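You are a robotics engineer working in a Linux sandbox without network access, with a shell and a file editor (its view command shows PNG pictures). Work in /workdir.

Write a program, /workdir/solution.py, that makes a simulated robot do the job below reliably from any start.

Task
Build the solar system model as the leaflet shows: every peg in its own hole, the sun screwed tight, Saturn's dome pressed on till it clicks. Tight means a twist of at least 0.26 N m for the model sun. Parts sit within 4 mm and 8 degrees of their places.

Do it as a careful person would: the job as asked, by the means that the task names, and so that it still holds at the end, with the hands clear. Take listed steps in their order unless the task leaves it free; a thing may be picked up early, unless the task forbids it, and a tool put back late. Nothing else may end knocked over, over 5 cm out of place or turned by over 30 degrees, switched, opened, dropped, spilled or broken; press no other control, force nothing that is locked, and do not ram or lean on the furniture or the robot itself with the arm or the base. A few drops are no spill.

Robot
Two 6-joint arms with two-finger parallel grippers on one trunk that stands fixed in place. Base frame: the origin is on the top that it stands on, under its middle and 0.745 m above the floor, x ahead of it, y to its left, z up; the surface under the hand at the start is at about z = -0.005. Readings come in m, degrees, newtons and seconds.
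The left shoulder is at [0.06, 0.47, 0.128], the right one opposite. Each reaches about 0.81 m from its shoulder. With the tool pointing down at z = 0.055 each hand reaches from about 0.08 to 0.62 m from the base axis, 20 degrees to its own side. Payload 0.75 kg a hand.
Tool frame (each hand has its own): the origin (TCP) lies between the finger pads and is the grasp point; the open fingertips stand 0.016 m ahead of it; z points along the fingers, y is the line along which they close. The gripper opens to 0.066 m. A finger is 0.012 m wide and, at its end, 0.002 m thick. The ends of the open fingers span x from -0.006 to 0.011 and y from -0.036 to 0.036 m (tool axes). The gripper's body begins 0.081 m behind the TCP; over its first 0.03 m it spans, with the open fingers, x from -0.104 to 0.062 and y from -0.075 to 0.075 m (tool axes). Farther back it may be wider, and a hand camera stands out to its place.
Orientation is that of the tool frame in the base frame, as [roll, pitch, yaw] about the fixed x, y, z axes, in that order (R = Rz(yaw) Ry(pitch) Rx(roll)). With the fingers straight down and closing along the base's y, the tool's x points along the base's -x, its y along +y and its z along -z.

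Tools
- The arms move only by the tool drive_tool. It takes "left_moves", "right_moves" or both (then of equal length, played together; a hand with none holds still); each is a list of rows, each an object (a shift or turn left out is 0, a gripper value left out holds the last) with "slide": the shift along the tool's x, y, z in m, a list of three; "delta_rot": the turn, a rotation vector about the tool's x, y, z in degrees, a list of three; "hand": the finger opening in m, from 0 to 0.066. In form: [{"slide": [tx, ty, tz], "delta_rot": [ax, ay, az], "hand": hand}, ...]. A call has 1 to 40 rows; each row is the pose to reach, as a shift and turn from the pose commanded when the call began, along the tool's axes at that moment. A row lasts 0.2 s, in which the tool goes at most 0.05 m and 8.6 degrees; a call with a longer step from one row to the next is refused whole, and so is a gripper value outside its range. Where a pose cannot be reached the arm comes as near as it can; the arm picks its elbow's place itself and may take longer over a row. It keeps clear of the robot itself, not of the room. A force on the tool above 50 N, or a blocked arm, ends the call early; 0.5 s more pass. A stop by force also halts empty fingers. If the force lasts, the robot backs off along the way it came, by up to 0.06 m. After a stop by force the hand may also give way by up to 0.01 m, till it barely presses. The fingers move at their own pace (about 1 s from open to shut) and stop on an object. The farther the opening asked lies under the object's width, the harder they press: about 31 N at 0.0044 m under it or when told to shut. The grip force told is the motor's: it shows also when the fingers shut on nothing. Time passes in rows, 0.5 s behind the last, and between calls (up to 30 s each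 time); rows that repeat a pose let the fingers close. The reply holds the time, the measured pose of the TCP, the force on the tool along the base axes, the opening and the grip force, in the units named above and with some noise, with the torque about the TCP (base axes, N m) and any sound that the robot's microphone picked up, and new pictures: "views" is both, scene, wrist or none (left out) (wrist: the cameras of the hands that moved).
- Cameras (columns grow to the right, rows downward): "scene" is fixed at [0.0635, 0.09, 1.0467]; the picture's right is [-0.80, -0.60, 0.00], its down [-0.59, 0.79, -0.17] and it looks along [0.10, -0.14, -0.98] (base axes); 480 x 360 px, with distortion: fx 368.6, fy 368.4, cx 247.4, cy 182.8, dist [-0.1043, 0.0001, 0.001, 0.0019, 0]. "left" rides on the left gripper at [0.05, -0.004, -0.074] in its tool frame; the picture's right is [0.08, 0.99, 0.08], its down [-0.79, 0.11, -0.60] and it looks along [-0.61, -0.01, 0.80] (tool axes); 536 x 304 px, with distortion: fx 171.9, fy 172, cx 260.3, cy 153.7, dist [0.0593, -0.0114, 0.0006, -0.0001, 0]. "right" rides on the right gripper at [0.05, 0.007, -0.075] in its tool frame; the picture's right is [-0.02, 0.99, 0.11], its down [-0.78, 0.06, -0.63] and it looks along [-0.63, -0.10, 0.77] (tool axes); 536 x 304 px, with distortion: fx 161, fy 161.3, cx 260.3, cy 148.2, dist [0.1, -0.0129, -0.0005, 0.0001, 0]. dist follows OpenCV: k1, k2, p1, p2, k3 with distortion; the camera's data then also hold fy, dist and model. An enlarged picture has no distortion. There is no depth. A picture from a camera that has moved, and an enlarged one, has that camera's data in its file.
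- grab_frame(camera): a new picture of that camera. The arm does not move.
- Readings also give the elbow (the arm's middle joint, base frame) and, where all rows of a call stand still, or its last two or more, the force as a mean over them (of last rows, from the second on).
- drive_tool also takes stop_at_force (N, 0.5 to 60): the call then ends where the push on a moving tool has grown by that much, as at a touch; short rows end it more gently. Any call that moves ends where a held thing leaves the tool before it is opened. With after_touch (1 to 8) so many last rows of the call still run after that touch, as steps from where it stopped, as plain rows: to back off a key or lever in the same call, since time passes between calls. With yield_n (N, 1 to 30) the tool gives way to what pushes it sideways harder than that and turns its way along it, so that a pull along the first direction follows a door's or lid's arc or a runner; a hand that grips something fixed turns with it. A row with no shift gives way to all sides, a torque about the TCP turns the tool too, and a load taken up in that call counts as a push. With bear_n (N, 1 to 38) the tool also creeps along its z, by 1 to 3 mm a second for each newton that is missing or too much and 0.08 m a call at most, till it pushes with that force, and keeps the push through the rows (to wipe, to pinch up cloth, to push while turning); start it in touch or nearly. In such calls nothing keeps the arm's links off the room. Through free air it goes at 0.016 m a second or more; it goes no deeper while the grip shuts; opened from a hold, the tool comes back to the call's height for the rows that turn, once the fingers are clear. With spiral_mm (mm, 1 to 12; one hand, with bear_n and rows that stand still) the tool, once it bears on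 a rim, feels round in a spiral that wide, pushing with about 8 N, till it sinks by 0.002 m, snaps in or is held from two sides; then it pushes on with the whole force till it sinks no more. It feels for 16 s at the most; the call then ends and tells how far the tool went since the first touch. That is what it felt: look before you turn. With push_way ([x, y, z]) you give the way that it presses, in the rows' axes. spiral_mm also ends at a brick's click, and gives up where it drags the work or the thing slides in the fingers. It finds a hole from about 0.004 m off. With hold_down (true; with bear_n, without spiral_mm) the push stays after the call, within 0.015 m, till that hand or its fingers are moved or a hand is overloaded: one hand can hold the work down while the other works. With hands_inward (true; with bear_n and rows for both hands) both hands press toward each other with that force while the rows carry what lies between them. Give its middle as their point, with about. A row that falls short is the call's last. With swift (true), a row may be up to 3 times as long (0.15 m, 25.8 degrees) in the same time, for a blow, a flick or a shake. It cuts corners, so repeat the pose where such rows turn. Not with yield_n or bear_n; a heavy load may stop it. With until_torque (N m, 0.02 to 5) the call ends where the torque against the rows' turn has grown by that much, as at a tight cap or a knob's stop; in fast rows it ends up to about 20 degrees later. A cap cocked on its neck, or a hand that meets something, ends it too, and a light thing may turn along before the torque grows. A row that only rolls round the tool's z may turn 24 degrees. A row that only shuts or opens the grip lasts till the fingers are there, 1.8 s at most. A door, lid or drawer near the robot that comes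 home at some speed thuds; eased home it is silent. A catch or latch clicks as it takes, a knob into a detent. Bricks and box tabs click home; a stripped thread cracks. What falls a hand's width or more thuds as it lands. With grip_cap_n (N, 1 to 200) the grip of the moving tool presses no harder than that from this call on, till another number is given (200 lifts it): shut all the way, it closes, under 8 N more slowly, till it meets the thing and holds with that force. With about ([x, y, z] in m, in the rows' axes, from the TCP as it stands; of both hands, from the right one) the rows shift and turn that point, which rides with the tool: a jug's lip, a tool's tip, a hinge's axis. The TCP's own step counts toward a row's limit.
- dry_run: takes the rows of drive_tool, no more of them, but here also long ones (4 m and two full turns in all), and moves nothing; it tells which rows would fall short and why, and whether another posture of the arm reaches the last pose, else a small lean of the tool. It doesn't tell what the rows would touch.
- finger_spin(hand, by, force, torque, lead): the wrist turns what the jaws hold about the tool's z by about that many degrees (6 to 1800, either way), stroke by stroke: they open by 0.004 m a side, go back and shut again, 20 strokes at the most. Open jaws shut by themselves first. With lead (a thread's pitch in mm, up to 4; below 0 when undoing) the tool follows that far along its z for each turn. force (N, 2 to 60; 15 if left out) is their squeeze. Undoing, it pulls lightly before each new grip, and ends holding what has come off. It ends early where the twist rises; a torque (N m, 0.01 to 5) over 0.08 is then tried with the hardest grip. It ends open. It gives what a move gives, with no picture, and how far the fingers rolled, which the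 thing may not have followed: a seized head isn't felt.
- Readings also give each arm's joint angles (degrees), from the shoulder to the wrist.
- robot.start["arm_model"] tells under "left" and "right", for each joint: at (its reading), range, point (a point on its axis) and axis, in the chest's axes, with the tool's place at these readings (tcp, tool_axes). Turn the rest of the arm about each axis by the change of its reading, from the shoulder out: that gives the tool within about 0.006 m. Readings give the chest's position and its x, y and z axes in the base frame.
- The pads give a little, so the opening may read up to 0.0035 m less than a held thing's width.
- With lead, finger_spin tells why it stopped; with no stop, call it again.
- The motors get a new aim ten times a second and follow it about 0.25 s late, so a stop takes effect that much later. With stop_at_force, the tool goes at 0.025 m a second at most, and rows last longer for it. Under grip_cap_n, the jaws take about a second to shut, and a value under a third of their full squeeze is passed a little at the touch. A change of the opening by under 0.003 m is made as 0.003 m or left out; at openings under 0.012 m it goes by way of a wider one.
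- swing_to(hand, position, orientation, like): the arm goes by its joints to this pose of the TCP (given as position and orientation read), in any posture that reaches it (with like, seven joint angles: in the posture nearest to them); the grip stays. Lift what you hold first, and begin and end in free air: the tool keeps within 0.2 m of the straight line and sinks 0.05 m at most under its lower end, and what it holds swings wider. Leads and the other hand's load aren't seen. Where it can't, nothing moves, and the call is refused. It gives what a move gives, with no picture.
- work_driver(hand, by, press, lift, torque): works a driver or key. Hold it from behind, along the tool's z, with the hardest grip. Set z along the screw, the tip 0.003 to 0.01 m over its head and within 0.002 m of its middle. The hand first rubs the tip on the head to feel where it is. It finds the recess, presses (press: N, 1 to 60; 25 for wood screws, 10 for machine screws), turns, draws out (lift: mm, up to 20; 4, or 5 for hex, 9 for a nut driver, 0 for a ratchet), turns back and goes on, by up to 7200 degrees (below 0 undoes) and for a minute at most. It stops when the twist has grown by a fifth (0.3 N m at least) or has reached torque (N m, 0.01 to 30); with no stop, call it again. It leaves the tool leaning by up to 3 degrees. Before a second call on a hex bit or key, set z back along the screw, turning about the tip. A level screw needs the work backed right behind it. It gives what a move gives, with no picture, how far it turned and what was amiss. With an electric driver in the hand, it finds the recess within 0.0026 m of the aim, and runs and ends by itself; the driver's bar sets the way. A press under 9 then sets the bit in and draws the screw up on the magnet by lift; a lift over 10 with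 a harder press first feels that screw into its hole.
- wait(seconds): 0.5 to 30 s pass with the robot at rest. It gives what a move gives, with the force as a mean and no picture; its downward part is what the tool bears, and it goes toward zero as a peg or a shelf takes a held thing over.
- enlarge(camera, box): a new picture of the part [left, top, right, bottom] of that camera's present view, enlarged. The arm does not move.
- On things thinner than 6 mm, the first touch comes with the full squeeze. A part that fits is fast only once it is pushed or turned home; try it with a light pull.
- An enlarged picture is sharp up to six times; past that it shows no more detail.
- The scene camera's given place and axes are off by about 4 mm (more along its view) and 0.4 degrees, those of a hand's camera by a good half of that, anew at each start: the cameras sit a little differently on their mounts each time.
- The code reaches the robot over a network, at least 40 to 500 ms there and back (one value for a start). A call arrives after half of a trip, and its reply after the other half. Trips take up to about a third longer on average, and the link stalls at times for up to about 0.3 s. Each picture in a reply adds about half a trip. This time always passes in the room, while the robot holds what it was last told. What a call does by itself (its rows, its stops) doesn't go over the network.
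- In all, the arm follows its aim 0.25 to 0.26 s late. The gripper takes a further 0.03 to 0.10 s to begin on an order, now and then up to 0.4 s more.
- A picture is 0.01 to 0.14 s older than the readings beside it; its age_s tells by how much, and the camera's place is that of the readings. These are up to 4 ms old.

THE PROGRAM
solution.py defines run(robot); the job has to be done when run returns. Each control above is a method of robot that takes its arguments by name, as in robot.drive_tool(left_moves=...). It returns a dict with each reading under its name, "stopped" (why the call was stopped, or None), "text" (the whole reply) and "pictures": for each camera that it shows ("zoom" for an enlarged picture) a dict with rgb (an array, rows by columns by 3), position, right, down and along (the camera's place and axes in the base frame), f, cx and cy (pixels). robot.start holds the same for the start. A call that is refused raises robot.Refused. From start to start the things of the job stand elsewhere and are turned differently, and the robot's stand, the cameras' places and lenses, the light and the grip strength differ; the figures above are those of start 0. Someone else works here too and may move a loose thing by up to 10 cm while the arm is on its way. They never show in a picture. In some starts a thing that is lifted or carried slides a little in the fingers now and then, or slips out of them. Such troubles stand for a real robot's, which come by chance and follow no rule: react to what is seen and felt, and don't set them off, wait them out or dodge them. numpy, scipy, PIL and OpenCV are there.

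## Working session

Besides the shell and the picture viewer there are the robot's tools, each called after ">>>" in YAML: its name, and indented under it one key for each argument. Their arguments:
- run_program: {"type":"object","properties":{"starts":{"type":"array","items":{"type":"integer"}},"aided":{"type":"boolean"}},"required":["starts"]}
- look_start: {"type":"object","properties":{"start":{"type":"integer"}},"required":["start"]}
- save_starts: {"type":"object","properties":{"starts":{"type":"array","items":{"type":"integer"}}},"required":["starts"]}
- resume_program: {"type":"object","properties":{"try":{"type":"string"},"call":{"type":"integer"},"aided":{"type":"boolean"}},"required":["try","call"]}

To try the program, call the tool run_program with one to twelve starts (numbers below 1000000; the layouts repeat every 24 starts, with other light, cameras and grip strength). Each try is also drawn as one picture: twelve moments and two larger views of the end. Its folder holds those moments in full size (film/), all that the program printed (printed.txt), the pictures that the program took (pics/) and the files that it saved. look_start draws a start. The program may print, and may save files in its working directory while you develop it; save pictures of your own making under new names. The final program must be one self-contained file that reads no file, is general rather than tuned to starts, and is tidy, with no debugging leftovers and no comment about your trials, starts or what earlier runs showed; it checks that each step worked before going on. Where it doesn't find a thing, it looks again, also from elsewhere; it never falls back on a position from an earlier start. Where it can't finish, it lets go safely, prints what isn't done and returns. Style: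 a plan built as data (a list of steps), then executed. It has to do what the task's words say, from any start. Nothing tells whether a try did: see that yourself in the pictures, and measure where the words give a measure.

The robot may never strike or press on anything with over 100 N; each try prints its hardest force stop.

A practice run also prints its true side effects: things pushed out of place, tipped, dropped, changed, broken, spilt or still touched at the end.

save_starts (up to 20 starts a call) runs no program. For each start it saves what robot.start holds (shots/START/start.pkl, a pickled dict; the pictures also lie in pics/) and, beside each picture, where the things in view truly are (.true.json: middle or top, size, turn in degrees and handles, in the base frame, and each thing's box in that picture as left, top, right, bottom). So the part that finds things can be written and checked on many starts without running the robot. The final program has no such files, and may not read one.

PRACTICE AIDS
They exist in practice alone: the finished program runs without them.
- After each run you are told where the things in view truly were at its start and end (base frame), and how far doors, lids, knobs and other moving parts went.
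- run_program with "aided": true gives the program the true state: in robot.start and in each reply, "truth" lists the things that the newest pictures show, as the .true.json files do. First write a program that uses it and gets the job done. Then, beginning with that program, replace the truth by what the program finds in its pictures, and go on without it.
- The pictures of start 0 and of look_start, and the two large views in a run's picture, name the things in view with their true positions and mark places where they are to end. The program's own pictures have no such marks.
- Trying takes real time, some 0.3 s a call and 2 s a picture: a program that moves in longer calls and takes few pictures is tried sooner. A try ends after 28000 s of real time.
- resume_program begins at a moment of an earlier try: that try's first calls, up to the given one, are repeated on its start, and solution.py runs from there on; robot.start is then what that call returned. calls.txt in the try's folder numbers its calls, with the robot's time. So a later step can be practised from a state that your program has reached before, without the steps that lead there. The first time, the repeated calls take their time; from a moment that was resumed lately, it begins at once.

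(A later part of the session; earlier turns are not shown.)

```bash
cd /workdir && cat src/30_arm.py
```

```text
# ------------------------------------------------------------------ the arms

OPEN, BASE_RADIUS, BASE_HEIGHT = .066, .09, .07
TCP, TIPS = np.zeros(3), np.array([.003, 0, .016])
STIFFNESS = np.array([43, 265, 227, 78, 37, 10.4])
# How far the joints come to rest behind their aims when they turn down and when they turn up.
LAG = np.array([[-.25, -1.7, -1., 0, 0, -.4], [.35, -.35, -.1, 0, 0, .4]]) * DEG
STICKY = LAG[0] < LAG[1]
JOINT_AXES = [2, 1, 1, 2, 1, 2]
JOINT_LIMITS = np.radians([[-170, 170], [-85, 78], [22, 160], [-100, 100], [20, 120], [-165, 165]])
# Expected size of an arm's errors: joint zeros, camera shift and turn, base shift and
# tilt, lengths of upper arm and forearm.
ERROR_SIZES = np.r_[.03, .02, .02, .08, .05, .04, [.0025] * 3, [.004] * 3,
                    [.008] * 3, .006, .006, .0015, .0015]
NO_ERROR = 0 * ERROR_SIZES


class Arm:
    """One arm.  Poses are true ones unless called read or aim; the load is in tool axes."""

    def __init__(self, robot, side):
        self.robot, self.side, self.reply = robot, side, robot.start
        model = robot.start['arm_model'][side]
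        chest = np.array(robot.start['chest position'])
        points, tcp = np.array(model['point']) + chest, np.array(model['tcp']) + chest
        self.shoulder, self.sign = points[1], np.sign(points[1, 1])
        self.links = norm([points[3] - points[1], points[5] - points[3], tcp - points[5]], axis=1)
        self.lens = robot.start['pictures'][side]
        C, M = camera_pose(self.lens)
        R = rot(rotvec(np.array(model['tool_axes']).T))
        self.mount = R.T @ (C - self.read()[0]), R.T @ M
        self.error = NO_ERROR
        self.aim, self.aim_known, self.lag = self.angles, False, LAG
        self.opening, self.load, self.heard = OPEN, None, ''

    # -- kinematics

    def base(self, error):
        return self.shoulder + error[12:15], turn(0, error[15]) @ turn(1, error[16])

    def forward(self, q, error=NO_ERROR):
        p, R = self.base(error)
        upper, fore, hand = self.links + np.r_[error[17:], 0]
        for i, length in enumerate([0, upper, fore, 0, 0, hand]):
            R = R @ turn(JOINT_AXES[i], q[..., i] + error[i])
            p = p + length * R[..., 2]
        return p, R

    def joints(self, p, R, error=NO_ERROR):
        origin, B = self.base(error)
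        upper, fore, hand = self.links + np.r_[error[17:], 0]
        x, y, z = np.moveaxis((p - hand * R[..., 2] - origin) @ B, -1, 0)
        waist = np.arctan2(y, x)
        elbow = np.arccos(np.clip((x * x + y * y + z * z - upper ** 2 - fore ** 2)
                                  / (2 * upper * fore), -1, 1))
        lift = np.arctan2(np.hypot(x, y), z) - np.arctan2(fore * np.sin(elbow),
                                                          upper + fore * np.cos(elbow))
        W = inv(B @ turn(2, waist) @ turn(1, lift + elbow)) @ R
        return np.stack([waist, lift, elbow, np.arctan2(W[..., 1, 2], W[..., 0, 2]),
                         np.arccos(np.clip(W[..., 2, 2], -1, 1)),
                         np.arctan2(W[..., 2, 1], -W[..., 2, 0])], -1) - error[:6]

    def camera(self, q, error=None):
        error = self.error if error is None else error
        p, R = self.forward(q, error)
        return p + R @ (self.mount[0] + error[6:9]), R @ rot(error[9:12]) @ self.mount[1]

    def leeway(self, p, R):
        """How far the joints stay from their limits at these poses."""
        q = self.joints(p, R, self.error)
        return np.minimum(q - JOINT_LIMITS[:, 0], JOINT_LIMITS[:, 1] - q).min(-1)

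    def base_gap(self, p, R, points):
        """How far the motors' aims for these poses keep tool points off the arm's own base."""
        p, R = self.forward(self.joints(p, R, self.error) + self.lag[1])
        x, y, z = np.moveaxis(p[:, None] + points @ inv(R) - flat(self.shoulder), -1, 0)
        return np.hypot((np.hypot(x, y) - BASE_RADIUS).clip(0), (z - BASE_HEIGHT).clip(0)).min(1)

    # -- readings

    def reading(self, name):
        return self.reply[f'{self.side}_{name}']

    def read(self):
        R = Rotation.from_euler('xyz', self.reading('orientation'), degrees=True).as_matrix()
        return np.array(self.reading('position')), R

    @property
    def angles(self):
        return self.joints(*self.read())

    def pose(self):
        return self.forward(self.angles, self.error)

    def place_of(self, point=TCP):
        p, R = self.pose()
        return p + R @ point

    def held(self):
        return self.load.moved(*self.pose())

    # -- camera

    def enlarge(self, box):
        reply = self.robot.enlarge(camera=self.side, box=[int(round(b)) for b in box])
        return View(reply['pictures']['zoom'], self)

    def look(self, points=None):
        """The sharpest picture that holds those of the points which the camera can see."""
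        lens = self.lens
        size = np.array(lens['rgb'].shape[1::-1])
        if points is None:
            return self.enlarge([0, 0, *size])
        C, M = self.camera(self.angles)
        d = (points - C) @ M
        xy = np.clip(d[:, :2] / np.maximum(d[:, 2:], .01), -1.8, 1.8)
        r2 = dot(xy, xy)[:, None]
        uv = lens['f'] * xy * (1 + lens['dist'][0] * r2 + lens['dist'][1] * r2 ** 2)
        uv = np.clip(uv + [lens['cx'], lens['cy']], 0, size)
        half = size * np.clip((np.ptp(uv, axis=0) / size).max(), 1 / 5, 1) / 2
        middle = np.clip((uv.min(0) + uv.max(0)) / 2, half, size - half)
        return self.enlarge([*(middle - half), *(middle + half)])

    def scan(self):
        """Overlapping enlarged pictures of all that shows above and between the fingers."""
        size = np.array(self.lens['rgb'].shape[1::-1])
        corners = [(x, y) for y in (0, .29) for x in (0, .3, .6)] + [(.3, .58)]
        return [self.enlarge([*(size * c), *(size * np.add(c, .4))]) for c in corners]

    # -- motion

    def drive(self, aims, opening=None, **options):
        """Send the motors through these joint angles, a row each.  Tells if they fell short."""
        for first in range(0, len(aims), 40):
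            p0, R0 = self.forward(self.aim)
            rows = [{'slide': (R0.T @ (p - p0)).tolist(),
                     'delta_rot': (rotvec(R0.T @ R) / DEG).tolist()}
                    for p, R in zip(*self.forward(np.array(aims[first:first + 40])))]
            if opening is not None:
                self.opening = rows[0]['hand'] = float(np.clip(opening, 0, OPEN))
            self.reply = self.robot.drive_tool(**{self.side + '_moves': rows}, **options)
            self.heard += str(self.reply.get('heard') or '')
            self.aim = aims[first:first + 40][-1]
            stopped = self.reply['stopped'] or 'out of reach' in self.reply['text']
            if stopped or 'bear_n' in options:
                self.aim, self.aim_known = self.angles + self.lag.mean(0), False
                return stopped
        return None

    def reset_aim(self):
        """Make the motors' aim known exactly; to be done in free air."""
        if not self.aim_known:
            aim = self.angles
            self.reply = self.robot.swing_to(hand=self.side, position=self.reading('position'),
                                             orientation=self.reading('orientation'))
            self.aim, self.aim_known = aim, True

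    def lead(self, rising, still):
        """How far the aims have to lie beyond the wanted angles."""
        return np.where(still, self.lag.mean(0), np.where(rising, self.lag[1], self.lag[0]))

    def learn_lag(self, wanted, rising, gain):
        """Note by how much the joints have missed these angles, coming through free air."""
        if self.aim_known:
            change = gain * (np.array([~rising, rising]) | ~STICKY) * (wanted - self.angles)
            self.lag = LAG + np.clip(self.lag - LAG + change, -1.5 * DEG, 1.5 * DEG)

    def follow(self, path, pace=.035, touch=False, **options):
        """Drive along a finely drawn path of poses."""
        q = self.joints(*path, self.error)
        p, R = path
        cost = np.maximum(norm(np.diff(p, axis=0), axis=1) / pace,
                          norm(rotvec(inv(R[:-1]) @ R[1:]), axis=1) / (6 * DEG))
        gone = np.r_[0, np.cumsum(cost + 1e-9)]
        rows = np.r_[0, .5, np.ones(int(gone[-1])), .5].cumsum()
        q = np.stack([np.interp(rows / rows[-1] * gone[-1], gone, j) for j in q.T], -1)
        rising, still = np.gradient(q, axis=0) > 0, np.ptp(q, axis=0) <= .15 * DEG
        stopped = self.drive(q + self.lead(rising, still), **options)
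        if not touch:
            self.learn_lag(q[-1], rising[-1], .6 * ((abs(q[-1] - q[-3]) > .4 * DEG) | ~STICKY))
        return stopped

    def slide(self, goal, R=None, point=TCP, pace=.012, **options):
        """Move a point that rides with the tool straight to its goal."""
        p0, R0 = self.pose()
        t = np.linspace(0, 1, 20)[:, None]
        axes = rot(t * rotvec((R0 if R is None else R) @ R0.T)) @ R0
        line = (1 - t) * (p0 + R0 @ point) + t * goal
        return self.follow((line - axes @ point, axes), pace, **options)

    def jacobian(self, q, point):
        """Where a tool point is at these angles, and how it moves with each of them."""
        p, R = self.forward(q + 1e-5 * np.eye(7, 6), self.error)
        places = p + R @ point
        return places[6], (places[:6] - places[6]).T / 1e-5

    def approach(self, goal, R, point, way, gaps):
        """Bring a tool point exactly to the goal along a way, pausing so far short of it.

        A sticky joint either keeps its direction or stands still, and the others make up for it.
        Past the goal, the hand stops where it feels a touch.
        """
        places = goal - np.outer(gaps, way)
        self.slide(places[0], R, point, pace=.008)
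        q = self.joints(places - R @ point, R, self.error)
        rising, pace = q[-1] > q[0], abs(q[-1] - q[0]) / len(q)
        still = STICKY & (pace < np.where(pace == pace[1:3].min(), .25, .15) * DEG)
        for i in range(1, len(q)):
            before = self.angles
            wanted = np.where(still, before, q[i])
            place, J = self.jacobian(wanted, point)
            share = np.where(STICKY, .25, 1) * ~still
            wanted += share * (np.linalg.pinv(J * share, .02) @ (places[i] - place))
            aim = wanted + self.lead(rising, still)
            if gaps[i - 1] > 0:
                free = np.array(self.reading('ft_force'))
            stopped = self.drive([(self.aim + aim) / 2, aim])
            dbg('    down', mm(gaps[i]), mm(self.place_of(point) - places[i]), self.reading('ft_force'), still * 1)
            if stopped or gaps[i] < 0 and (free - self.reading('ft_force')) @ way > 3.5:
                return
            if gaps[i] > 0:
                ahead = rising == (before > wanted)
                waiting = STICKY & ahead & (abs(self.angles - before) < .05 * DEG)
                self.learn_lag(wanted, rising, ~(still | waiting) / (i + .3))

    def roll(self, angle, pace=22 * DEG, **options):
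        """Turn the last joint alone to this angle."""
        aims = np.tile(self.aim, (int(abs(angle - self.aim[5]) / pace) + 1, 1))
        aims[:, 5] = np.linspace(self.aim[5], angle, len(aims) + 1)[1:]
        return self.drive(aims, **options)

    def press(self, newtons, point=TCP, shift=TCP):
        """Lean straight down on what the hand touches at that point, by the joints' spring."""
        J = self.jacobian(self.angles, point)[1]
        torque = -newtons * J[2]
        play = (self.lag[1] - self.lag[0]) / 2 * np.tanh(torque / .3)
        aim = self.angles + self.lag.mean(0) + play + torque / STIFFNESS + np.linalg.pinv(J) @ shift
        aim[5] = self.aim[5]
        rows = int(abs(aim - self.aim).max() / (.4 * DEG)) + 2
        return self.drive(np.linspace(self.aim, aim, rows)[1:])

    def grip(self, opening, **options):
        self.drive([self.aim], opening, **options)
        self.opening = max(self.opening, self.reading('grip_width'))

    def holds(self, part):
        return -.0065 < self.reading('grip_width') - 2 * part.radius < .002

    def arc(self, poses, n=40):
        """A path through these poses that swings about the shoulder."""
        keys = []
        for p, R in poses:
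            wrist = p - self.links[2] * R[:, 2] - self.shoulder
            azimuth = np.arctan2(wrist[1], wrist[0])
            R = tool_axes(azimuth).T @ R
            lean = tip_over(UP, R[:, 2])
            keys.append([azimuth, *(turn(2, -azimuth) @ (p - self.shoulder)), *rotvec(lean),
                         rotvec(lean.T @ R)[2]])
        k = np.concatenate([np.linspace(a, b, n) for a, b in zip(keys, keys[1:])])
        p = self.shoulder + np.einsum('nij,nj->ni', turn(2, k[:, 0]), k[:, 1:4])
        return p, tool_axes(k[:, 0]) @ rot(k[:, 4:7]) @ turn(2, k[:, 7])

    def swing(self, x, y, z, heading, tilt):
        """Go to a pose high over the table; it is given for the left hand, in degrees."""
        goal = np.array([x, self.sign * y, z]), tool_axes(self.sign * heading * DEG, tilt * DEG)
        self.follow(self.arc([self.pose(), goal]))


class Calibration:
    """Fits both arms' errors, the disc's pose and the kit's scale to pictures of the disc."""

    def __init__(self, arms, disc):
        self.arms, self.disc = arms, disc
        self.sights = {arm: [] for arm in arms}
        self.usual = np.r_[disc.origin, disc.yaw, disc.scale, NO_ERROR, NO_ERROR]
        self.sizes = np.r_[.05, .05, .02, .2, .04, ERROR_SIZES, ERROR_SIZES]
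        self.state = 0 * self.sizes

    def add(self, view, covariance):
        floor = np.diag([.0002] * 3 + [.0006] * 3) ** 2
        weight = np.linalg.inv(np.linalg.cholesky(covariance + floor))
        self.sights[view.arm].append((view.joints, self.disc.local(view.C),
                                      turn(2, -self.disc.yaw) @ view.M, weight))
        self.solve()

    def apply(self, state):
        x = self.usual + state * self.sizes
        self.disc.origin, self.disc.yaw, self.disc.scale = x[:3], x[3], x[4]
        for arm, error in zip(self.arms, np.split(x[5:], 2)):
            arm.error = error

    def misfit(self, state, data):
        self.apply(state)
        out = []
        for arm, (q, place, axes, weight) in data.items():
            C, M = arm.camera(q)
            seen = turn(2, self.disc.yaw) @ axes
            shift = np.einsum('ni,nij->nj', C - self.disc.world(place), seen)
            D = inv(seen) @ M
            twist = (D - inv(D))[:, [2, 0, 1], [1, 2, 0]] / 2
            out.append(np.einsum('nij,nj->ni', weight, np.c_[shift, twist]))
        return np.concatenate(out)

    def solve(self):
        data = {arm: [np.array(c) for c in zip(*rows)] for arm, rows in self.sights.items() if rows}
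        eye = np.eye(len(self.state))
        for k in range(8):
            r = self.misfit(self.state, data)
            J = np.array([(self.misfit(self.state + 1e-4 * e, data) - r).ravel() / 1e-4
                          for e in eye])
            weighted = J / np.repeat(1 + (k > 1) * dot(r, r) / 30, 6)
            step = np.linalg.solve(weighted @ J.T + eye, weighted @ r.ravel() + self.state)
            self.state -= step
            if k > 1 and abs(step).max() < .01:
                break
        self.apply(self.state)
```

```bash
cd /workdir && cat src/20_view.py && cat exp/pic.py && cat dev/replay.py
```

```text
# ------------------------------------------------------------------ pictures

# Corners of a finger in tool axes, from the middle of its pad's plane.
FINGER = np.array([[-.004, 0, .018], [.012, 0, .018], [-.004, .004, .018], [.012, .004, .018],
                   [-.02, 0, -.065], [.034, 0, -.065], [-.02, .028, -.065], [.034, .028, -.065]])


def sample(image, uv):
    uv = np.asarray(uv, 'f4')
    return cv2.remap(image, uv[..., 0], uv[..., 1], cv2.INTER_LINEAR,
                     borderMode=cv2.BORDER_REPLICATE)


def peak(response):
    """Each row's highest point: its index, its place in -1..1 and whether it lies inside."""
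    n = response.shape[1]
    top = response.argmax(1)
    i, rows = np.clip(top, 1, n - 2), np.arange(len(top))
    a, b, c = response[rows, i - 1], response[rows, i], response[rows, i + 1]
    fine = i + np.clip((a - c) / (2 * (a - 2 * b + c) - 1e-9), -1, 1)
    return (rows, i), 2 * fine / (n - 1) - 1, top == i


def camera_pose(picture):
    axes = np.array([picture['right'], picture['down'], picture['along']]).T
    return np.array(picture['position'], float), rot(rotvec(axes))


class View:
    """An enlarged picture, with its camera's place C and axes M."""

    def __init__(self, picture, arm):
        self.rgb, self.f = picture['rgb'], picture['f']
        self.middle = np.array([picture['cx'], picture['cy']])
        self.size = np.array(self.rgb.shape[1::-1])
        self.arm, self.opening = arm, arm.opening
        C, M = camera_pose(picture)
        R = M @ arm.mount[1].T
        self.joints = arm.joints(C - R @ arm.mount[0], R)
        self.place()

    def place(self, shift=0.):
        C, self.M = self.arm.camera(self.joints)
        self.C = C + shift
        self.tool = self.arm.forward(self.joints, self.arm.error)

    @cached_property
    def clear(self):
        """Where the picture is not covered by the hand's own fingers."""
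        mask = np.ones(self.rgb.shape[:2], 'u1')
        for side in (1, -1):
            corners = (FINGER + [0, self.opening / 2, 0]) * [1, side, 1]
            uv = self.pixel(self.tool[0] + corners @ self.tool[1].T)
            cv2.fillConvexPoly(mask, cv2.convexHull(uv.astype('i4')), 0)
        return mask

    def edges(self):
        """Rays down through the picture's edges, the directions across them, and their widths."""
        image = cv2.GaussianBlur(np.sqrt(self.rgb + np.float32(10)), (0, 0), 1.)
        gx, gy = cv2.Sobel(image, -1, 1, 0, scale=100), cv2.Sobel(image, -1, 0, 1, scale=100)
        strength = np.hypot(gx, gy)
        noise = np.percentile(strength[::4, ::4].max(2), 25)
        found = cv2.Canny(gx.astype('i2'), gy.astype('i2'), 25 + 2 * noise, 50 + 3 * noise,
                          L2gradient=True)
        y, x = np.nonzero(found * self.clear)
        channel = strength[y, x].argmax(1)
        rays = self.ray(np.c_[x, y])
        along = np.c_[-gy[y, x, channel], gx[y, x, channel], 0 * x] @ self.M.T
        steep = rays[:, 2] < -.45
        rays, along = rays[steep], along[steep]
        return rays, unit(np.cross(rays, along)), (rays @ self.M[:, 2]) ** 1.5 / self.f

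    def shows(self, X):
        uv = self.pixel(X)
        x, y = np.moveaxis(np.clip(uv, 0, self.size - 1).astype(int), -1, 0)
        between = abs((X - self.tool[0]) @ self.tool[1][:, 1]) < self.opening / 2 - .002
        return self.inside(uv) & ((self.clear[y, x] > 0) | between)

    def pixel(self, X):
        d = (X - self.C) @ self.M
        return self.middle + self.f * d[..., :2] / np.maximum(d[..., 2:], 1e-3)

    def ray(self, uv):
        d = (uv - self.middle) / self.f
        return unit(np.concatenate([d, np.ones_like(d[..., :1])], -1) @ self.M.T)

    def inside(self, uv, margin=3):
        return ((uv > margin) & (uv < self.size - 1 - margin)).all(-1)

    def pose_jacobian(self, X):
        d = (X - self.C) @ self.M
        x, y, z = d[:, 0] / d[:, 2], d[:, 1] / d[:, 2], d[:, 2]
        return self.f * np.stack([np.c_[-1 / z, 0 * z, x / z, x * y, -1 - x * x, y],
                                  np.c_[0 * z, -1 / z, y / z, 1 + y * y, -x * y, -x]], 1)

    def nudge(self, step):
        self.C, self.M = self.C + self.M @ step[:3], self.M @ rot(step[3:6])


# ------------------------------------------------------------------ the orbit disc

def find_marks(view, centre, half):
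    """Dark holes inside bright rings on the level of centre: their places and pixels."""
    steps = np.arange(-half, half, .001)
    grid = centre + np.stack(np.meshgrid(steps, steps, [0.]), -1)[:, :, 0]
    uv = view.pixel(grid)
    light = cv2.GaussianBlur(np.log(sample(view.rgb.max(2), uv) + np.float32(12)), (0, 0), .8)

    def around(mm):
        shifts = np.round(mm * circle(12)[:, :2]).astype(int)
        return np.sort([np.roll(light, s, (0, 1)) for s in shifts], 0)

    ring = around(6)
    score = np.minimum(ring[0] - light, 2 * (ring[6] - around(11)[6])) * view.inside(uv)
    tops = (score == cv2.dilate(score, np.ones((11, 11)))) & (score > .25)
    best = np.argsort(-score[tops])[:16]
    return grid[tops][best], uv[tops][best]


def match_marks(points, known=None):
    """Lay the hole pattern on the points: matched indices, complex turn and origin."""
    model = np.array([complex(*h[:2]) for h in HOLES.values()])
    seen = points[:, 0] + 1j * points[:, 1]
    best, result = 4.6 if known is None else 2.7, None
    for i, j in itertools.combinations(range(len(seen)), 2):
        turns = (seen[j] - seen[i]) / (model - model[:, None] + 1e-9)
        likely = abs(abs(turns) - 1) < .25 if known is None else abs(turns - known) < .25
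        for a, b in zip(*np.nonzero(likely)):
            origin = seen[i] - turns[a, b] * model[a]
            gaps = abs((origin + turns[a, b] * model)[:, None] - seen)
            fits = np.maximum(0, 1 - (gaps.min(1) / .009) ** 2)
            if fits.sum() > best:
                best, result = fits.sum(), (fits > 0, gaps.argmin(1)[fits > 0], turns[a, b], origin)
    return result


def disc_lines():
    """Points on the disc's print, their normals, and the step there (0 for a bright line)."""
    circles = [(0, r, int(r * 1500), 0) for r in ORBITS] + [(0, SPOT_RADIUS, 40, -1)]
    for hole in HOLES.values():
        circles += [(hole, MARK_RADIUS, 24, -1), (hole, HOLE_RADIUS, 12, 1)]
    rows = [(c + r * circle(n), circle(n), np.full(n, step)) for c, r, n, step in circles]
    return [np.concatenate(column) for column in zip(*rows)]


class Disc:
    """The disc's pose and the kit's scale."""
    LINES = disc_lines()

    def __init__(self, origin, yaw, scale):
        self.origin, self.yaw, self.scale = origin, yaw, scale

    @classmethod
    def find(cls, view, centre):
        match = match_marks(find_marks(view, centre, .3)[0])
        if match is None:
            return None
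        origin = np.array([match[3].real, match[3].imag, centre[2]])
        return cls(origin, np.angle(match[2]), .96)

    def world(self, local):
        return self.origin + self.scale * np.asarray(local) @ turn(2, self.yaw).T

    def local(self, X):
        return (X - self.origin) @ turn(2, self.yaw) / self.scale

    def snap(self, view):
        """Roughly place a camera whose pose is far off, by the ringed holes."""
        points, uv = find_marks(view, self.origin, .24)
        match = match_marks(points, self.scale * np.exp(1j * self.yaw)) or match_marks(points)
        if match is None:
            return False
        X, uv = self.world(list(HOLES.values()))[match[0]], uv[match[1]]
        back = turn(2, self.yaw - np.angle(match[2]))
        view.C = self.origin + back @ (view.C - [match[3].real, match[3].imag, self.origin[2]])
        view.M = back @ view.M
        for _ in range(8):
            J = view.pose_jacobian(X).reshape(-1, 6)
            damping = np.diag([1e5] * 3 + [1e3] * 3)
            view.nudge(np.linalg.solve(J.T @ J + damping, J.T @ (uv - view.pixel(X)).ravel()))
        return True

    def track(self, view):
        """Place the camera exactly by the print.  Gives the pose's covariance, or None."""
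        points, normals, step = self.LINES
        X, outward = self.world(points), normals @ turn(2, self.yaw).T
        image = cv2.GaussianBlur(view.rgb.max(2).astype('f4'), (0, 0), .7)
        for reach in (.003, .002, .0012, .001):
            uv = view.pixel(X)
            n = unit(view.pixel(X + 1e-4 * np.cross(UP, outward)) - uv)[:, ::-1] * [1, -1]
            zoom = dot(view.pixel(X + 1e-4 * outward) - uv, n) / 1e-4
            n, zoom = n * np.sign(zoom)[:, None], abs(zoom)
            span, gap = np.clip(zoom * reach, 1.2, 20), np.clip(zoom * .0008, 1.5, 8)[:, None]
            offsets = np.linspace(-1, 1, 21) * span[:, None]
            a, b, c, d, e = [sample(image, uv[:, None] + (offsets + o)[..., None] * n[:, None])
                             for o in (-gap, -.8, 0, .8, gap)]
            edge = step[:, None] * (d - b)
            at, place, ok = peak(np.where(step[:, None] == 0, c - (a + e) / 2, edge))
            ok &= view.inside(uv, 4) & (zoom > 450) & ((X - view.C) @ view.M[:, 2] > .02)
            ok &= np.where(step == 0, (c - np.maximum(a, e))[at] > 3, edge[at] > 9)
            if ok.sum() < 100:
                return None
            J = np.einsum('nij,ni->nj', view.pose_jacobian(X[ok]), n[ok])
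            x, left, H = robust_step(np.c_[J, step[ok] == -1, step[ok] == 1], (place * span)[ok],
                                     [.015] * 3 + [.05] * 3 + [.15] * 2, .15, np.median(span))
            view.nudge(x)
        good = abs(left) < np.maximum(.5, .0002 * zoom[ok])
        if good.sum() < 150 or good.mean() < .65 or (good & (step[ok] != 0)).sum() < 30:
            return None
        return np.linalg.inv(H)[:6, :6] * .6 ** 2


Leaflet = namedtuple('Leaflet', 'middle axes half')


def find_leaflet(views, board):
    """The white leaflet's lower edge; if it does not show, the whole width behind the board."""
    sides = [[way * LEAFLET_HALF, z / LEAFLET_SLOPE, z]
             for way in (1, -1) for z in np.linspace(.01, .12, 8)]
    edge = np.r_[sides, np.outer(np.linspace(-.9, .9, 8), [LEAFLET_HALF, 0, 0])]
    inward = .004 * np.repeat([[-1, 0, 0], [1, 0, 0], [0, .7, .7]], 8, axis=0)
    places = block(np.arange(-.16, .16, .004), np.arange(.13, .23, .004), [TABLE_LEVEL])
    places, best = board.world(places), .3
    found = Leaflet(board.world([0, .17, TABLE_LEVEL]), turn(2, board.yaw), BOARD_HALF[0])
    for R in turn(2, board.yaw + np.arange(-5, 6) * DEG):
        X = places[:, None] + edge @ R.T
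        steps, count = np.zeros((2, *X.shape[:2]))
        for view in [view for view in views if view.shows(X[::97]).any()]:
            inner, outer = (sample(view.rgb, view.pixel(X + way * inward @ R.T)).min(-1) + 10.
                            for way in (1, -1))
            seen = view.shows(X)
            steps, count = steps + seen * np.clip(np.log(inner / outer) / .2, -1, 1), count + seen
        score = steps.sum(1) / (count.sum(1) + 30)
        if score.max() > best:
            best = score.max()
            found = Leaflet(places[score.argmax()], R, board.scale * LEAFLET_HALF)
    dbg('leaflet', round(best, 2), found and (mm(found[0]), round((rotvec(found[1])[2] - board.yaw) / DEG)))
    return found
import sys; sys.path.insert(0,'/workdir/dev')
from replay import *; import plot
ims=[]
for a in sys.argv[1:]:
    run,*ns=a.split(':'); log=load_log('/workdir/runs/'+run.replace('s','_start'))
    for n in ns: ims.append(rgb(log[int(n)][2]['pictures']['zoom'])[:,:,::-1].copy())
plot.grid(ims,3)
import pickle,glob,cv2,numpy as np,sys,types
np.set_printoptions(precision=4,suppress=True,linewidth=200)
def load_src(extra=()):
    m=types.ModuleType('sol'); sys.modules['sol']=m; m.dbg=print; m.mm=lambda x:np.round(np.asarray(x)*1000,1)
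    for f in sorted(glob.glob('/workdir/src/*.py'))+list(extra): exec(compile(open(f).read(),f,'exec'),m.__dict__)
    return m
class End(BaseException): pass
def zooms(run): return sorted(glob.glob(run+'/pics/*zoom.png'),key=lambda f:int(f.split('/')[-1].split('_')[0]))
def load_log(run):
    log=pickle.load(open(run+'/log.pkl','rb'))
    new=[l[2]['pictures']['zoom'] for l in log if l[0]=='enlarge' and 'refused' not in l[2] and 'file' not in l[2]['pictures']['zoom']]
    for p,f in zip(new[::-1],zooms(run)[::-1]): p['file']=f
    for c,p in log[0][2]['pictures'].items(): p.setdefault('file',f'{run}/pics/000_{c}.png')
    return log
def rgb(p): return cv2.imread(p['file'])[:,:,::-1].copy()
class Replay:
    class Refused(Exception): pass
    def __init__(s,run,stop=10**9):
        s.log=load_log(run); s.i=0; s.stop=stop; s.truth={}
        s.start=s.log[0][2]; s.tr(s.start)
        for c,p in s.start['pictures'].items(): p['rgb']=rgb(p)
    def tr(s,r):
        for t in r.get('truth') or []: s.truth[t['name'].split()[-1]]=t
    def __getattr__(s,name):
        if name.startswith('__'): raise AttributeError(name)
        def f(**kw):
            s.i+=1
            if s.i>=len(s.log) or s.i>s.stop or s.log[s.i][0]!=name: raise End(s.i,name)
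            r=s.log[s.i][2]
            if 'refused' in r: raise s.Refused(r['refused'])
            s.tr(r)
            if name=='enlarge':
                p=r['pictures']['zoom']; r=dict(r); r['pictures']={'zoom':dict(p,rgb=rgb(p))}
            return r
        return f
```

```bash
cd /workdir && cat src/10_kit.py && cat exp/draw2.py && sed -n 394,570p runs/032_start147/dbg.txt | grep -v "down " | cut -c1-170
```

```text
"""Build the solar system model with two arms and their hand cameras.

The printed orbit disc is the reference for everything: each picture of it locates the
camera, and those pictures calibrate both arms.  The loose parts are found by their outlines
in many pictures.  PLAN lists the leaflet's steps; each one is carried out, checked by
camera or by feel, and tried again if need be.  Lengths are in metres, angles in radians.
"""
import itertools
from collections import Counter, namedtuple
from functools import cached_property

import cv2
import numpy as np
from numpy.linalg import norm
from scipy.spatial.transform import Rotation

DEG = np.pi / 180
UP = np.array([0., 0., 1.])
SIX_WAYS = np.r_[np.eye(3), -np.eye(3)]


# ------------------------------------------------------------------ geometry

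def unit(v):
    return v / (norm(v, axis=-1, keepdims=True) + 1e-12)


def dot(a, b):
    return np.sum(a * b, axis=-1)


def within(x, low, high):
    return (low < x) & (x < high)


def flat(v):
    return v * [1, 1, 0]


def angle_between(a, b):
    return np.arccos(np.clip(dot(unit(a), unit(b)), -1, 1))


def polar(radius, degrees):
    return radius * np.array([np.cos(degrees * DEG), np.sin(degrees * DEG), 0.])


def circle(n):
    """n unit vectors round the z axis."""
    a = np.arange(n) * 2 * np.pi / n
    return np.stack([np.cos(a), np.sin(a), 0 * a], -1)


def block(xs, ys, zs):
    return np.stack(np.meshgrid(xs, ys, zs), -1).reshape(-1, 3)


def turn(axis, angle):
    """Rotation matrices about coordinate axis 0, 1 or 2."""
    angle = np.asarray(angle, float)
    i, j = (axis + 1) % 3, (axis + 2) % 3
    R = np.zeros(angle.shape + (3, 3))
    R[..., axis, axis] = 1
    R[..., i, i] = R[..., j, j] = np.cos(angle)
    R[..., j, i], R[..., i, j] = np.sin(angle), -np.sin(angle)
    return R


def rot(vector):
    return Rotation.from_rotvec(vector).as_matrix()


def rotvec(R):
    return Rotation.from_matrix(R).as_rotvec()


def inv(R):
    return np.swapaxes(R, -1, -2)


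def tip_over(a, b):
    """The smallest rotation that takes direction a to direction b."""
    return rot(unit(np.cross(a, b)) * angle_between(a, b)[..., None])


def scatter(normal, rings):
    """Points one apart, in rings round the origin, in the plane with this normal."""
    points = np.concatenate([n * circle(5 * n + 1) for n in range(rings + 1)])
    return points @ tip_over(UP, normal).T


def tool_axes(heading, tilt=0.):
    """The fingers point down, then lean by tilt toward heading, where the camera looks."""
    return turn(2, heading) @ turn(1, np.pi - np.asarray(tilt))


def robust_step(J, error, prior, floor, start, likely=0.):
    """Solve J x = error, ignoring outliers; prior is how far each unknown may lie from likely."""
    x, scale, pull = np.zeros(J.shape[1]), start, (floor / np.asarray(prior)) ** 2
    for _ in range(10):
        left = error - J @ x
        scale = max(floor, min(scale, 3 * np.median(abs(left))))
        weighted = J.T / (1 + (left / scale) ** 2) ** 2
        H = weighted @ J + np.diag(pull)
        x = np.linalg.solve(H, weighted @ error + pull * likely)
    return x, error - J @ x, H


# ------------------------------------------------------------------ the kit
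# Its proportions; the common scale is measured.  Places are in the disc's frame: the origin
# is the middle of its face and the lettering reads along x.

DISC_RADIUS, BOARD_HALF = .12, np.array([.33, .14])
BOARD_LEVEL, TABLE_LEVEL = -.02, -.026
# The board's racks and stands: middle, half sizes and top.
FIXTURES = [(-.23, y, .054, .014, -.006) for y in (.07, -.005, -.08)] + [
    (.23, -.08, .054, .014, -.006), (.19, -.005, .014, .014, -.006), (.19, .08, .004, .004, -.008),
    (.27, .08, .009, .009, 0), (.27, -.004, .012, .012, 0)]
LEAFLET_HALF, LEAFLET_SLOPE = .21, 2.
STUD_HEIGHT, THREAD_START, THREAD_PITCH = .012, .0073, .0025
HOLE_DEPTH, PIN_HEIGHT, SNAP_TRAVEL = .014, .0111, .002
ORBITS = [.0459, .0549, .06395, .07395, .083, .091, .09905, .106]
SPOT_RADIUS, MARK_RADIUS, HOLE_RADIUS = .0202, .0082, .0039
HOLES = {'mercury': polar(.046, 250), 'venus': polar(.055, 330), 'earth': polar(.064, 200),
         'mars': polar(.074, 290), 'jupiter': polar(.0832, 140), 'bowl': polar(.091, 45),
         'uranus': polar(.099, 355), 'neptune': polar(.1061, 95), 'moon': polar(.0931, 218.95)}

# A part is a ball, of which the span between two heights exists, and rods (radius, bottom,
# top) on one axis.  Heights count from the ball's centre.  Prints are circles (radius, height,
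# step) where the surface turns brighter (1) or darker (-1) away from its top.
Shape = namedtuple('Shape', 'radius span rods colour prints', defaults=[()])


def peg(radius):
    end = -.04 - .6 * radius
    return [(.00355, end + .001, 0), (.0025, end, 0)]


def stripes(radius, latitudes):
    """The edges of dark stripes round a ball, from the bottom up."""
    return [(*polar(radius, degrees)[:2], (-1) ** i) for i, degrees in enumerate(latitudes)]


def planet(radius, colour, latitudes=()):
    return Shape(.99 * radius, (-radius, radius), peg(radius), colour, stripes(radius, latitudes))


SHAPES = {
    'sun': Shape(.025, (-.025, .025), [(.012, -.036, 0)], (.78, .61, .13)),
    'mercury': planet(.008, (.74, .55, .39)),
    'venus': planet(.011, (.71, .53, .46)),
    'earth': planet(.012, [(.41, .79, .43), (.30, .70, .64)]),
    'moon': planet(.007, (.61, .59, .53)),
    'mars': planet(.0095, (.93, .28, .22)),
    'jupiter': planet(.021, (.79, .53, .30), [-16, -.7, 6, 21.3, 31.5, 45, 54]),
    'uranus': planet(.015, (.37, .69, .62)),
    'neptune': planet(.0145, (.32, .47, .82)),
    'bowl': Shape(.0168, (-.017, 0),
                  peg(.017) + [(.0168, 0, 0), (.004, 0, .0101), (.003, 0, PIN_HEIGHT)],
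                  (.66, .61, .44)),
    'ring': Shape(.0293, (0, 0), [(.0293, -.002, .002)], (.72, .60, .35),
                  [(r, .002, (-1) ** i) for i, r in enumerate([.0201, .0217, .0251, .0267])]),
    'dome': Shape(.0169, (0, .017), [(.0169, -.004, 0)], (.68, .61, .41),
                  stripes(.017, [20.5, 23.7, 31.7, 36, 43, 48, 56, 61, 67, 72])),
}
SATURN = ('bowl', 'ring', 'dome')

_draw, _app = Builder.draw_out, Arm.approach
def _lean(amount):
    def f(b, part):
        n = [0]
        def app(arm, goal, R, point, way, gaps):
            n[0] += 1
            if n[0] == 2: Arm.approach = _app
            _app(arm, goal, tip_over(UP, UP + amount * unit(flat(part.centre - b.disc.origin))) @ R, point, way, gaps)
        Arm.approach = app
        try: _draw(b, part)
        finally: Arm.approach = _app
    f.__name__ = 'lean%+.2f' % amount
    return f
def _shuffle(b, name):
    b.done.remove(('fit', name))
    for k, (hole, how) in enumerate([('moon', _draw), ('jupiter', _lean(.19)), ('moon', _lean(.19)), ('uranus', _lean(-.11)), ('moon', _draw), ('neptune', _lean(.15)), ('moon', _draw), (name, _draw)]):
        Builder.draw_out = how
        try:
            b.empty_hand(); part = b.locate(name); goal = b.seat(part, hole)[0]
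            g = best_grasp(b.terrain(name), b.arms, part, goal)
            dbg('DRAW', how.__name__, g.arm.side, round(g.cost, 1), 'r', mm(norm(flat(part.centre - b.disc.origin))), REC.truth['disc']['centre'], REC.truth['disc']['yaw'], REC.truth[name]['centre'])
            b.pick(part, g); b.tried.clear(); b.insert(hole); b.see_disc(goal.foot)
            goal, sunk = b.seat(part, hole); part = b.see(goal); part.axis = unit(part.centre - goal.foot - sunk / 2 * UP)
        except Trouble as t: dbg('TROUBLE', t)
    b.done.append(('fit', name))
Builder.shuffle = _shuffle
PLAN = [('survey', 'table'), ('fit', 'venus'), ('shuffle', 'venus')]
[651 z268 799s w1234] DRAW draw_out right 5.6 r 225.1 [0.313, -0.074, 0.02] -101.0 [0.115, -0.141, 0.006]
[651 z268 799s w1234]   travel [  69.9 -139.9   38.3] (array([77.8, 74.8]), 40, 22) cost 0.095
[655 z269 812s w1244]   see venus [ 0.5 -0.1  1.5] foot [ 0.4 -0.   1.1] tilt 80.2 match 0.81
[661 z269 820s w1251]   shut 0.02 0.0214 [0.1, 0.9, 2.3]
[663 z270 822s w1255]   load [ 1.  -0.3 11.2] moved [ 0.3 -0.3 -1. ] foot [-0.  -0.1 -0.7] match 0.81 0.02
[663 z270 822s w1256]   carry cost 2.1
[663 z270 822s w1256]   travel [257.6   1.3 110.5] (array([110.5, 110.5]), 80, 39) cost 0.13
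[666 z271 834s w1269]   disc [-0.4  0.2 -0.5] [0.02 0.04 0.28]
[667 z272 834s w1271]   load [ 1.3  0.4 11.3] moved [0.3 0.7 0.1] foot [0.2 0.8 0.2] match 0.74 0.02
[674 z272 843s w1282]   in 0 [ 1.5  2.1 -0.1] of 13.7 [-0.8, 3.0, 9.4]
[676 z273 845s w1284]   disc [ 0.3  0.1 -0.2] [ 0.02  0.02 -0.15]
[677 z274 845s w1287]   load [ 1.3  0.4 10.8] moved [-0.  -0.  -0.5] foot [ 0.2 -0.1 -0.6] match 0.62 0.02
[684 z274 854s w1297]   in 1 [1.1 2.4 0.6] of 13.7 [-1.5, 0.9, 7.4]
[686 z275 856s w1300]   disc [-0.3 -0.2  0.2] [0.01 0.04 0.2 ]
[687 z276 856s w1302]   load [ 1.3  0.2 10.8] moved [-0.  -0.2 -0. ] foot [-0.  -0.1  0. ] match 0.7 0.02
[695 z276 882s w1356]    >> drive_tool None | the right tool went since the first touch: [-0.0003, -0.0047, -0.0001]
[695 z276 882s w1356]   spiral [ 1.7 -3.   0.1] [-0.4, 0.5, 5.6]
[695 z276 882s w1356]   in 2 [ 1.7 -3.   0.1] of 13.7 [-0.4, 0.5, 5.6]
[698 z277 884s w1361]   disc [ 0.4  0.2 -0.1] [ 0.02  0.06 -0.23]
[699 z278 884s w1363]   load [ 1.2  0.3 11. ] moved [-0.   0.1  0.1] foot [-0.1  0.1  0.2] match 0.72 0.02
[707 z278 910s w1413]    >> drive_tool None | the right tool went since the first touch: [-0.0012, -0.0058, -0.0001]
[707 z278 910s w1413]   spiral [ 0.2 -5.1  0. ] [0.2, -0.8, 5.7]
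[707 z278 910s w1413]   in 3 [ 0.2 -5.1  0. ] of 13.7 [0.2, -0.8, 5.7]
[709 z278 912s w1417]   carry cost 2.4
[709 z278 912s w1417]   travel [258.8  -1.9 109.9] (array([102.5, 109.9]), 40, 23) cost 0.103
[712 z279 916s w1422]   disc [-0.6 -0.4  0.4] [0.05 0.02 0.51]
[713 z280 916s w1423]   load [ 0.2  0.1 11.1] moved [-1.  -0.2  0.2] foot [-0.5 -0.1 -0.2] match 0.78 0.02
[721 z280 942s w1478]    >> drive_tool None | the right tool went since the first touch: [-0.0007, -0.0038, -0.0001]
[721 z280 942s w1478]   spiral [ 2.3 -0.8  0.3] [1.3, 3.0, 6.8]
[721 z280 942s w1478]   in 4 [ 2.3 -0.8  0.3] of 13.7 [1.3, 3.0, 6.8]
[724 z281 944s w1483]   disc [ 0.1  0.2 -0.4] [ 0.01  0.03 -0.13]
[725 z282 944s w1485]   load [ 1.3  0.  11.4] moved [ 1.  -0.1  0.2] foot [ 1.2 -0.2  0.1] match 0.76 0.02
[733 z282 970s w1540]    >> drive_tool None | the right tool went since the first touch: [-0.0003, -0.0036, -0.0001]
[733 z282 970s w1540]   spiral [ 0.5 -0.8 -0.3] [1.2, 5.5, 5.9]
[733 z282 970s w1540]   in 5 [ 0.5 -0.8 -0.3] of 13.7 [1.2, 5.5, 5.9]
[736 z283 973s w1545]   disc [-0.2 -0.  -0.1] [0.04 0.04 0.2 ]
[737 z284 973s w1547]   load [ 1.2  0.3 11.3] moved [-0.1  0.3 -0. ] foot [ 0.   0.2 -0.1] match 0.76 0.02
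[745 z284 999s w1602]    >> drive_tool None | the right tool went since the first touch: [0.0, -0.0034, -0.0001]
[745 z284 999s w1602]   spiral [ 2.5 -1.3 -0.1] [-0.1, 4.7, 7.0]
[745 z284 999s w1602]   in 6 [ 2.5 -1.3 -0.1] of 13.7 [-0.1, 4.7, 7.0]
[748 z285 1001s w1607]   disc [-0.4 -0.8 -0. ] [-0.03  0.06  0.38]
[749 z286 1001s w1609]   load [ 1.9 -0.5 11.3] moved [ 0.7 -0.8 -0. ] foot [ 1.  -0.9 -0.3] match 0.75 0.02
[756 z286 1026s w1662]    >> drive_tool None | the right tool went since the first touch: [-0.0001, -0.0024, -0.0001]
[756 z286 1026s w1662]   spiral [-0.1 -0.1 -0.8] [0.1, 5.5, 5.6]
[756 z286 1026s w1662]   in 7 [-0.1 -0.1 -0.8] of 13.7 [0.1, 5.5, 5.6]
[758 z286 1029s w1667] TROUBLE the venus does not go into its place
[758 z286 1029s w1667] LAY venus [ 100.  -140.     8.3] 81
[758 z286 1029s w1667]   carry cost 1.8
[758 z286 1029s w1667]   travel [  91.2 -140.5   45.7] (array([102.8, 102.8]), 80, 24) cost 0.123
[762 z287 1039s w1681]   load [ 0.6  0.2 11.1] moved [-1.4  0.7 -0.3] foot [-1.2  0.4 -0.4] match 0.77 0.02
[770 z287 1050s w1691]   travel [ 100.  -140.   152.7] (array([ 56.6, 152.7]), 40, 39) cost 0.057
[770 z287 1050s w1692]   travel [ 100.  -140.   152.7] (array([ 56.6, 152.7]), 40, 39) cost 0.057
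[779 z294 1054s w1698]   travel [ 100.  -140.   152.7] (array([152.9, 152.7]), 40, 38) cost 0.053
[779 z294 1054s w1698]   travel [ 100.  -140.   152.7] (array([152.9, 152.7]), 40, 38) cost 0.053
[787 z301 1061s w1705]   travel [ 100.  -140.   152.7] (array([151.6, 152.7]), 40, 45) cost 0.05
[787 z301 1061s w1705]   travel [ 100.  -140.   152.7] (array([151.6, 152.7]), 40, 45) cost 0.05
[795 z308 1066s w1712]   travel [ 100.  -140.   152.7] (array([151.3, 152.7]), 40, 21) cost 0.05
[795 z308 1066s w1712]   travel [ 100.  -140.   152.7] (array([151.3, 152.7]), 40, 21) cost 0.05
[803 z315 1070s w1719] found venus[101, -140, 8] t81 m0.83
[803 z315 1070s w1719]   travel [ 100.7 -139.8   78.2] (array([151.2,  78.2]), 40, 22) cost 0.05
[803 z315 1070s w1719]   travel [ 100.7 -139.8   78.2] (array([151.2,  78.2]), 40, 22) cost 0.05
[806 z316 1084s w1729]   travel [ 100.7 -139.8   78.2] (array([76.4, 78.2]), 40, 40) cost 0.051
[806 z316 1084s w1729]   travel [ 100.7 -139.8   78.2] (array([76.4, 78.2]), 40, 40) cost 0.051
[808 z317 1087s w1732]   travel [ 100.7 -139.8   78.2] (array([78.5, 78.2]), 40, 40) cost 0.05
[808 z317 1087s w1732]   travel [ 100.7 -139.8   78.2] (array([78.5, 78.2]), 40, 40) cost 0.05
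[810 z318 1092s w1736]   travel [ 100.7 -139.8   78.2] (array([78.1, 78.2]), 40, 22) cost 0.049
[810 z318 1092s w1736]   travel [ 100.7 -139.8   78.2] (array([78.1, 78.2]), 40, 22) cost 0.049
[812 z319 1097s w1741] inspected venus [ 100.8 -140.1    7.5] [-0.987   0.0007  0.161 ] 0.9 4
[812 z319 1097s w1742] DRAW draw_out right 5.4 r 223.8 [0.314, -0.074, 0.02] -101.0 [0.117, -0.14, 0.006]
[812 z319 1097s w1742]   travel [  87.8 -140.1   44. ] (array([77.7, 49.5]), 40, 22) cost 0.05
[816 z320 1109s w1752]   see venus [0.1 0.1 1.1] foot [0.  0.2 0.5] tilt 80.0 match 0.83
[822 z320 1117s w1758]   shut 0.02 0.0214 [-0.8, 1.2, 4.2]
[824 z321 1119s w1762]   load [2.5 0.1 6.9] moved [-0.4  0.1 -0.3] foot [-0.4 -0.7 -0.4] match 0.75 0.02
[824 z321 1119s w1762]   carry cost 5.0
[824 z321 1119s w1762]   travel [ 279.5 -119.7  105.8] (array([ 99. , 105.8]), 40, 28) cost 0.099
[827 z322 1129s w1775]   disc [-0.1  0.8  0. ] [ 0.05  0.11 -0.4 ]
[828 z323 1129s w1777]   load [2.7 0.2 6.6] moved [ 0.2  0.2 -0.3] foot [ 0.3  0.2 -0.5] match 0.77 0.02
[835 z323 1138s w1789]   in 0 [ 1.8  1.2 -0.3] of 13.7 [-1.5, -2.6, 10.4]
[837 z324 1140s w1792]   disc [-0.8 -0.8  1.1] [0.49 0.29 1.12]
[838 z325 1140s w1794]   load [ 2.2 -0.2  6.3] moved [-0.5 -0.5 -0.3] foot [-0.6 -0.5 -0.1] match 0.75 0.02
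[845 z325 1149s w1805]   in 1 [ 1.4  0.6 -1.1] of 13.7 [-1.8, -3.4, 7.9]
[848 z327 1151s w1810]   disc [-4.1  4.5 -0.8] [-0.    0.17 -7.84]
[849 z328 1151s w1812]   load [2.5 0.  6.2] moved [ 0.3  0.2 -0.1] foot [ 0.4  0.1 -0.4] match 0.74 0.02
[859 z328 1164s w1830]   in 2 [  0.1   0.3 -15. ] of 13.7 [-2.1, -2.0, 6.9]
[863 z329 1168s w1838]   disc [ 0.2  0.1 -0.1] [0.03 0.1  0.04]
[864 z330 1168s w1839]   see venus [-0.1 -0.1 -1.1] foot [ 0.  -0.1 -1.1] tilt 0.2 match 0.8
[864 z330 1168s w1839]   travel [ 280. -450.  220.] (array([106.9, 220. ]), 40, 31) cost 0.107
[866 z330 1174s w1844] end
```

```bash
cd /workdir && ls -d runs/*/log.pkl | sed 's#runs/##; s#/log.pkl##' | tr '\n' ' ' | fold -w 200; echo; cat exp/rev3.py; grep -c "  disc \[" runs/02[6-8]*/dbg.txt | head -40; nproc; free -g
```

```text
005_start1 006_start1 006_start26 007_start1 008_start14 008_start25 009_start50 009_start52 009_start53 009_start54 009_start55 009_start56 009_start57 009_start59 009_start60 009_start67 009_start68
 009_start69 010_start52 011_start52 012_start52 013_start52 014_start52 015_start59 016_start59 017_start52 017_start57 017_start59 018_start72 018_start73 018_start74 018_start76 018_start81 018_sta
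rt83 019_start75 019_start77 019_start78 019_start79 019_start80 019_start82 019_start84 019_start85 019_start86 019_start87 019_start93 019_start97 020_start85 020_start86 021_start78 021_start79 021
_start84 021_start85 021_start86 021_start88 021_start89 021_start90 021_start91 021_start92 021_start94 021_start95 022_start100 022_start101 022_start102 022_start103 022_start104 022_start105 022_s
tart86 022_start91 022_start94 022_start96 022_start98 022_start99 023_start106 023_start107 023_start108 023_start109 023_start110 023_start111 023_start112 023_start113 023_start114 023_start116 023
_start98 024_start1 024_start14 024_start19 024_start22 024_start4 024_start9 028_start110 028_start113 028_start122 028_start137 028_start14 028_start20 028_start5 028_start7 030_start1 030_start101 
030_start123 030_start142 030_start147 030_start152 031_start101 031_start142 031_start147 031_start152 032_start101 032_start147 032_start152 
import sys; sys.path.insert(0,'/workdir/dev')
from sets import *
m=load_src()
for s,b,vs in load_sets(m,sys.argv[1],'review'):
    o=[]; m.dbg=lambda _,n,d,q:o.append(f'{n[:3]} {q:.2f}/{np.hypot(*d[:2]):.1f}')
    class A: scan=staticmethod(lambda:vs)
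    b.go_round=lambda *a:[A]; b.see_disc=lambda *a:None; b.arms[0].heard='snap'
    try: b.review(0)
    except m.Trouble as e: o.append(str(e))
    f=[]
    for p in b.parts.values():
        e=b.disc.world(m.polar(.1,315)); c=np.r_[e[:2],p.centre[2]]; near=m.best_views(vs,c,p.radius)
        f+=[(p.at(c+d).fit(near,r,rods=bool(p.prints),expected=p.at(c+d)).match,p.name) for d in (0,.0005) for r in ((.003, .0015, .001), (.001, .001))]
    print(s['id'],*o,'| empty %.2f %s'%max(f),flush=True)
runs/028_start110/dbg.txt:36
runs/028_start113/dbg.txt:35
runs/028_start122/dbg.txt:36
runs/028_start137/dbg.txt:37
runs/028_start14/dbg.txt:36
runs/028_start20/dbg.txt:36
runs/028_start5/dbg.txt:38
runs/028_start7/dbg.txt:36
2
               total        used        free      shared  buff/cache   available
Mem:               3           0           3           0           0           3
Swap:              0           0           0
```

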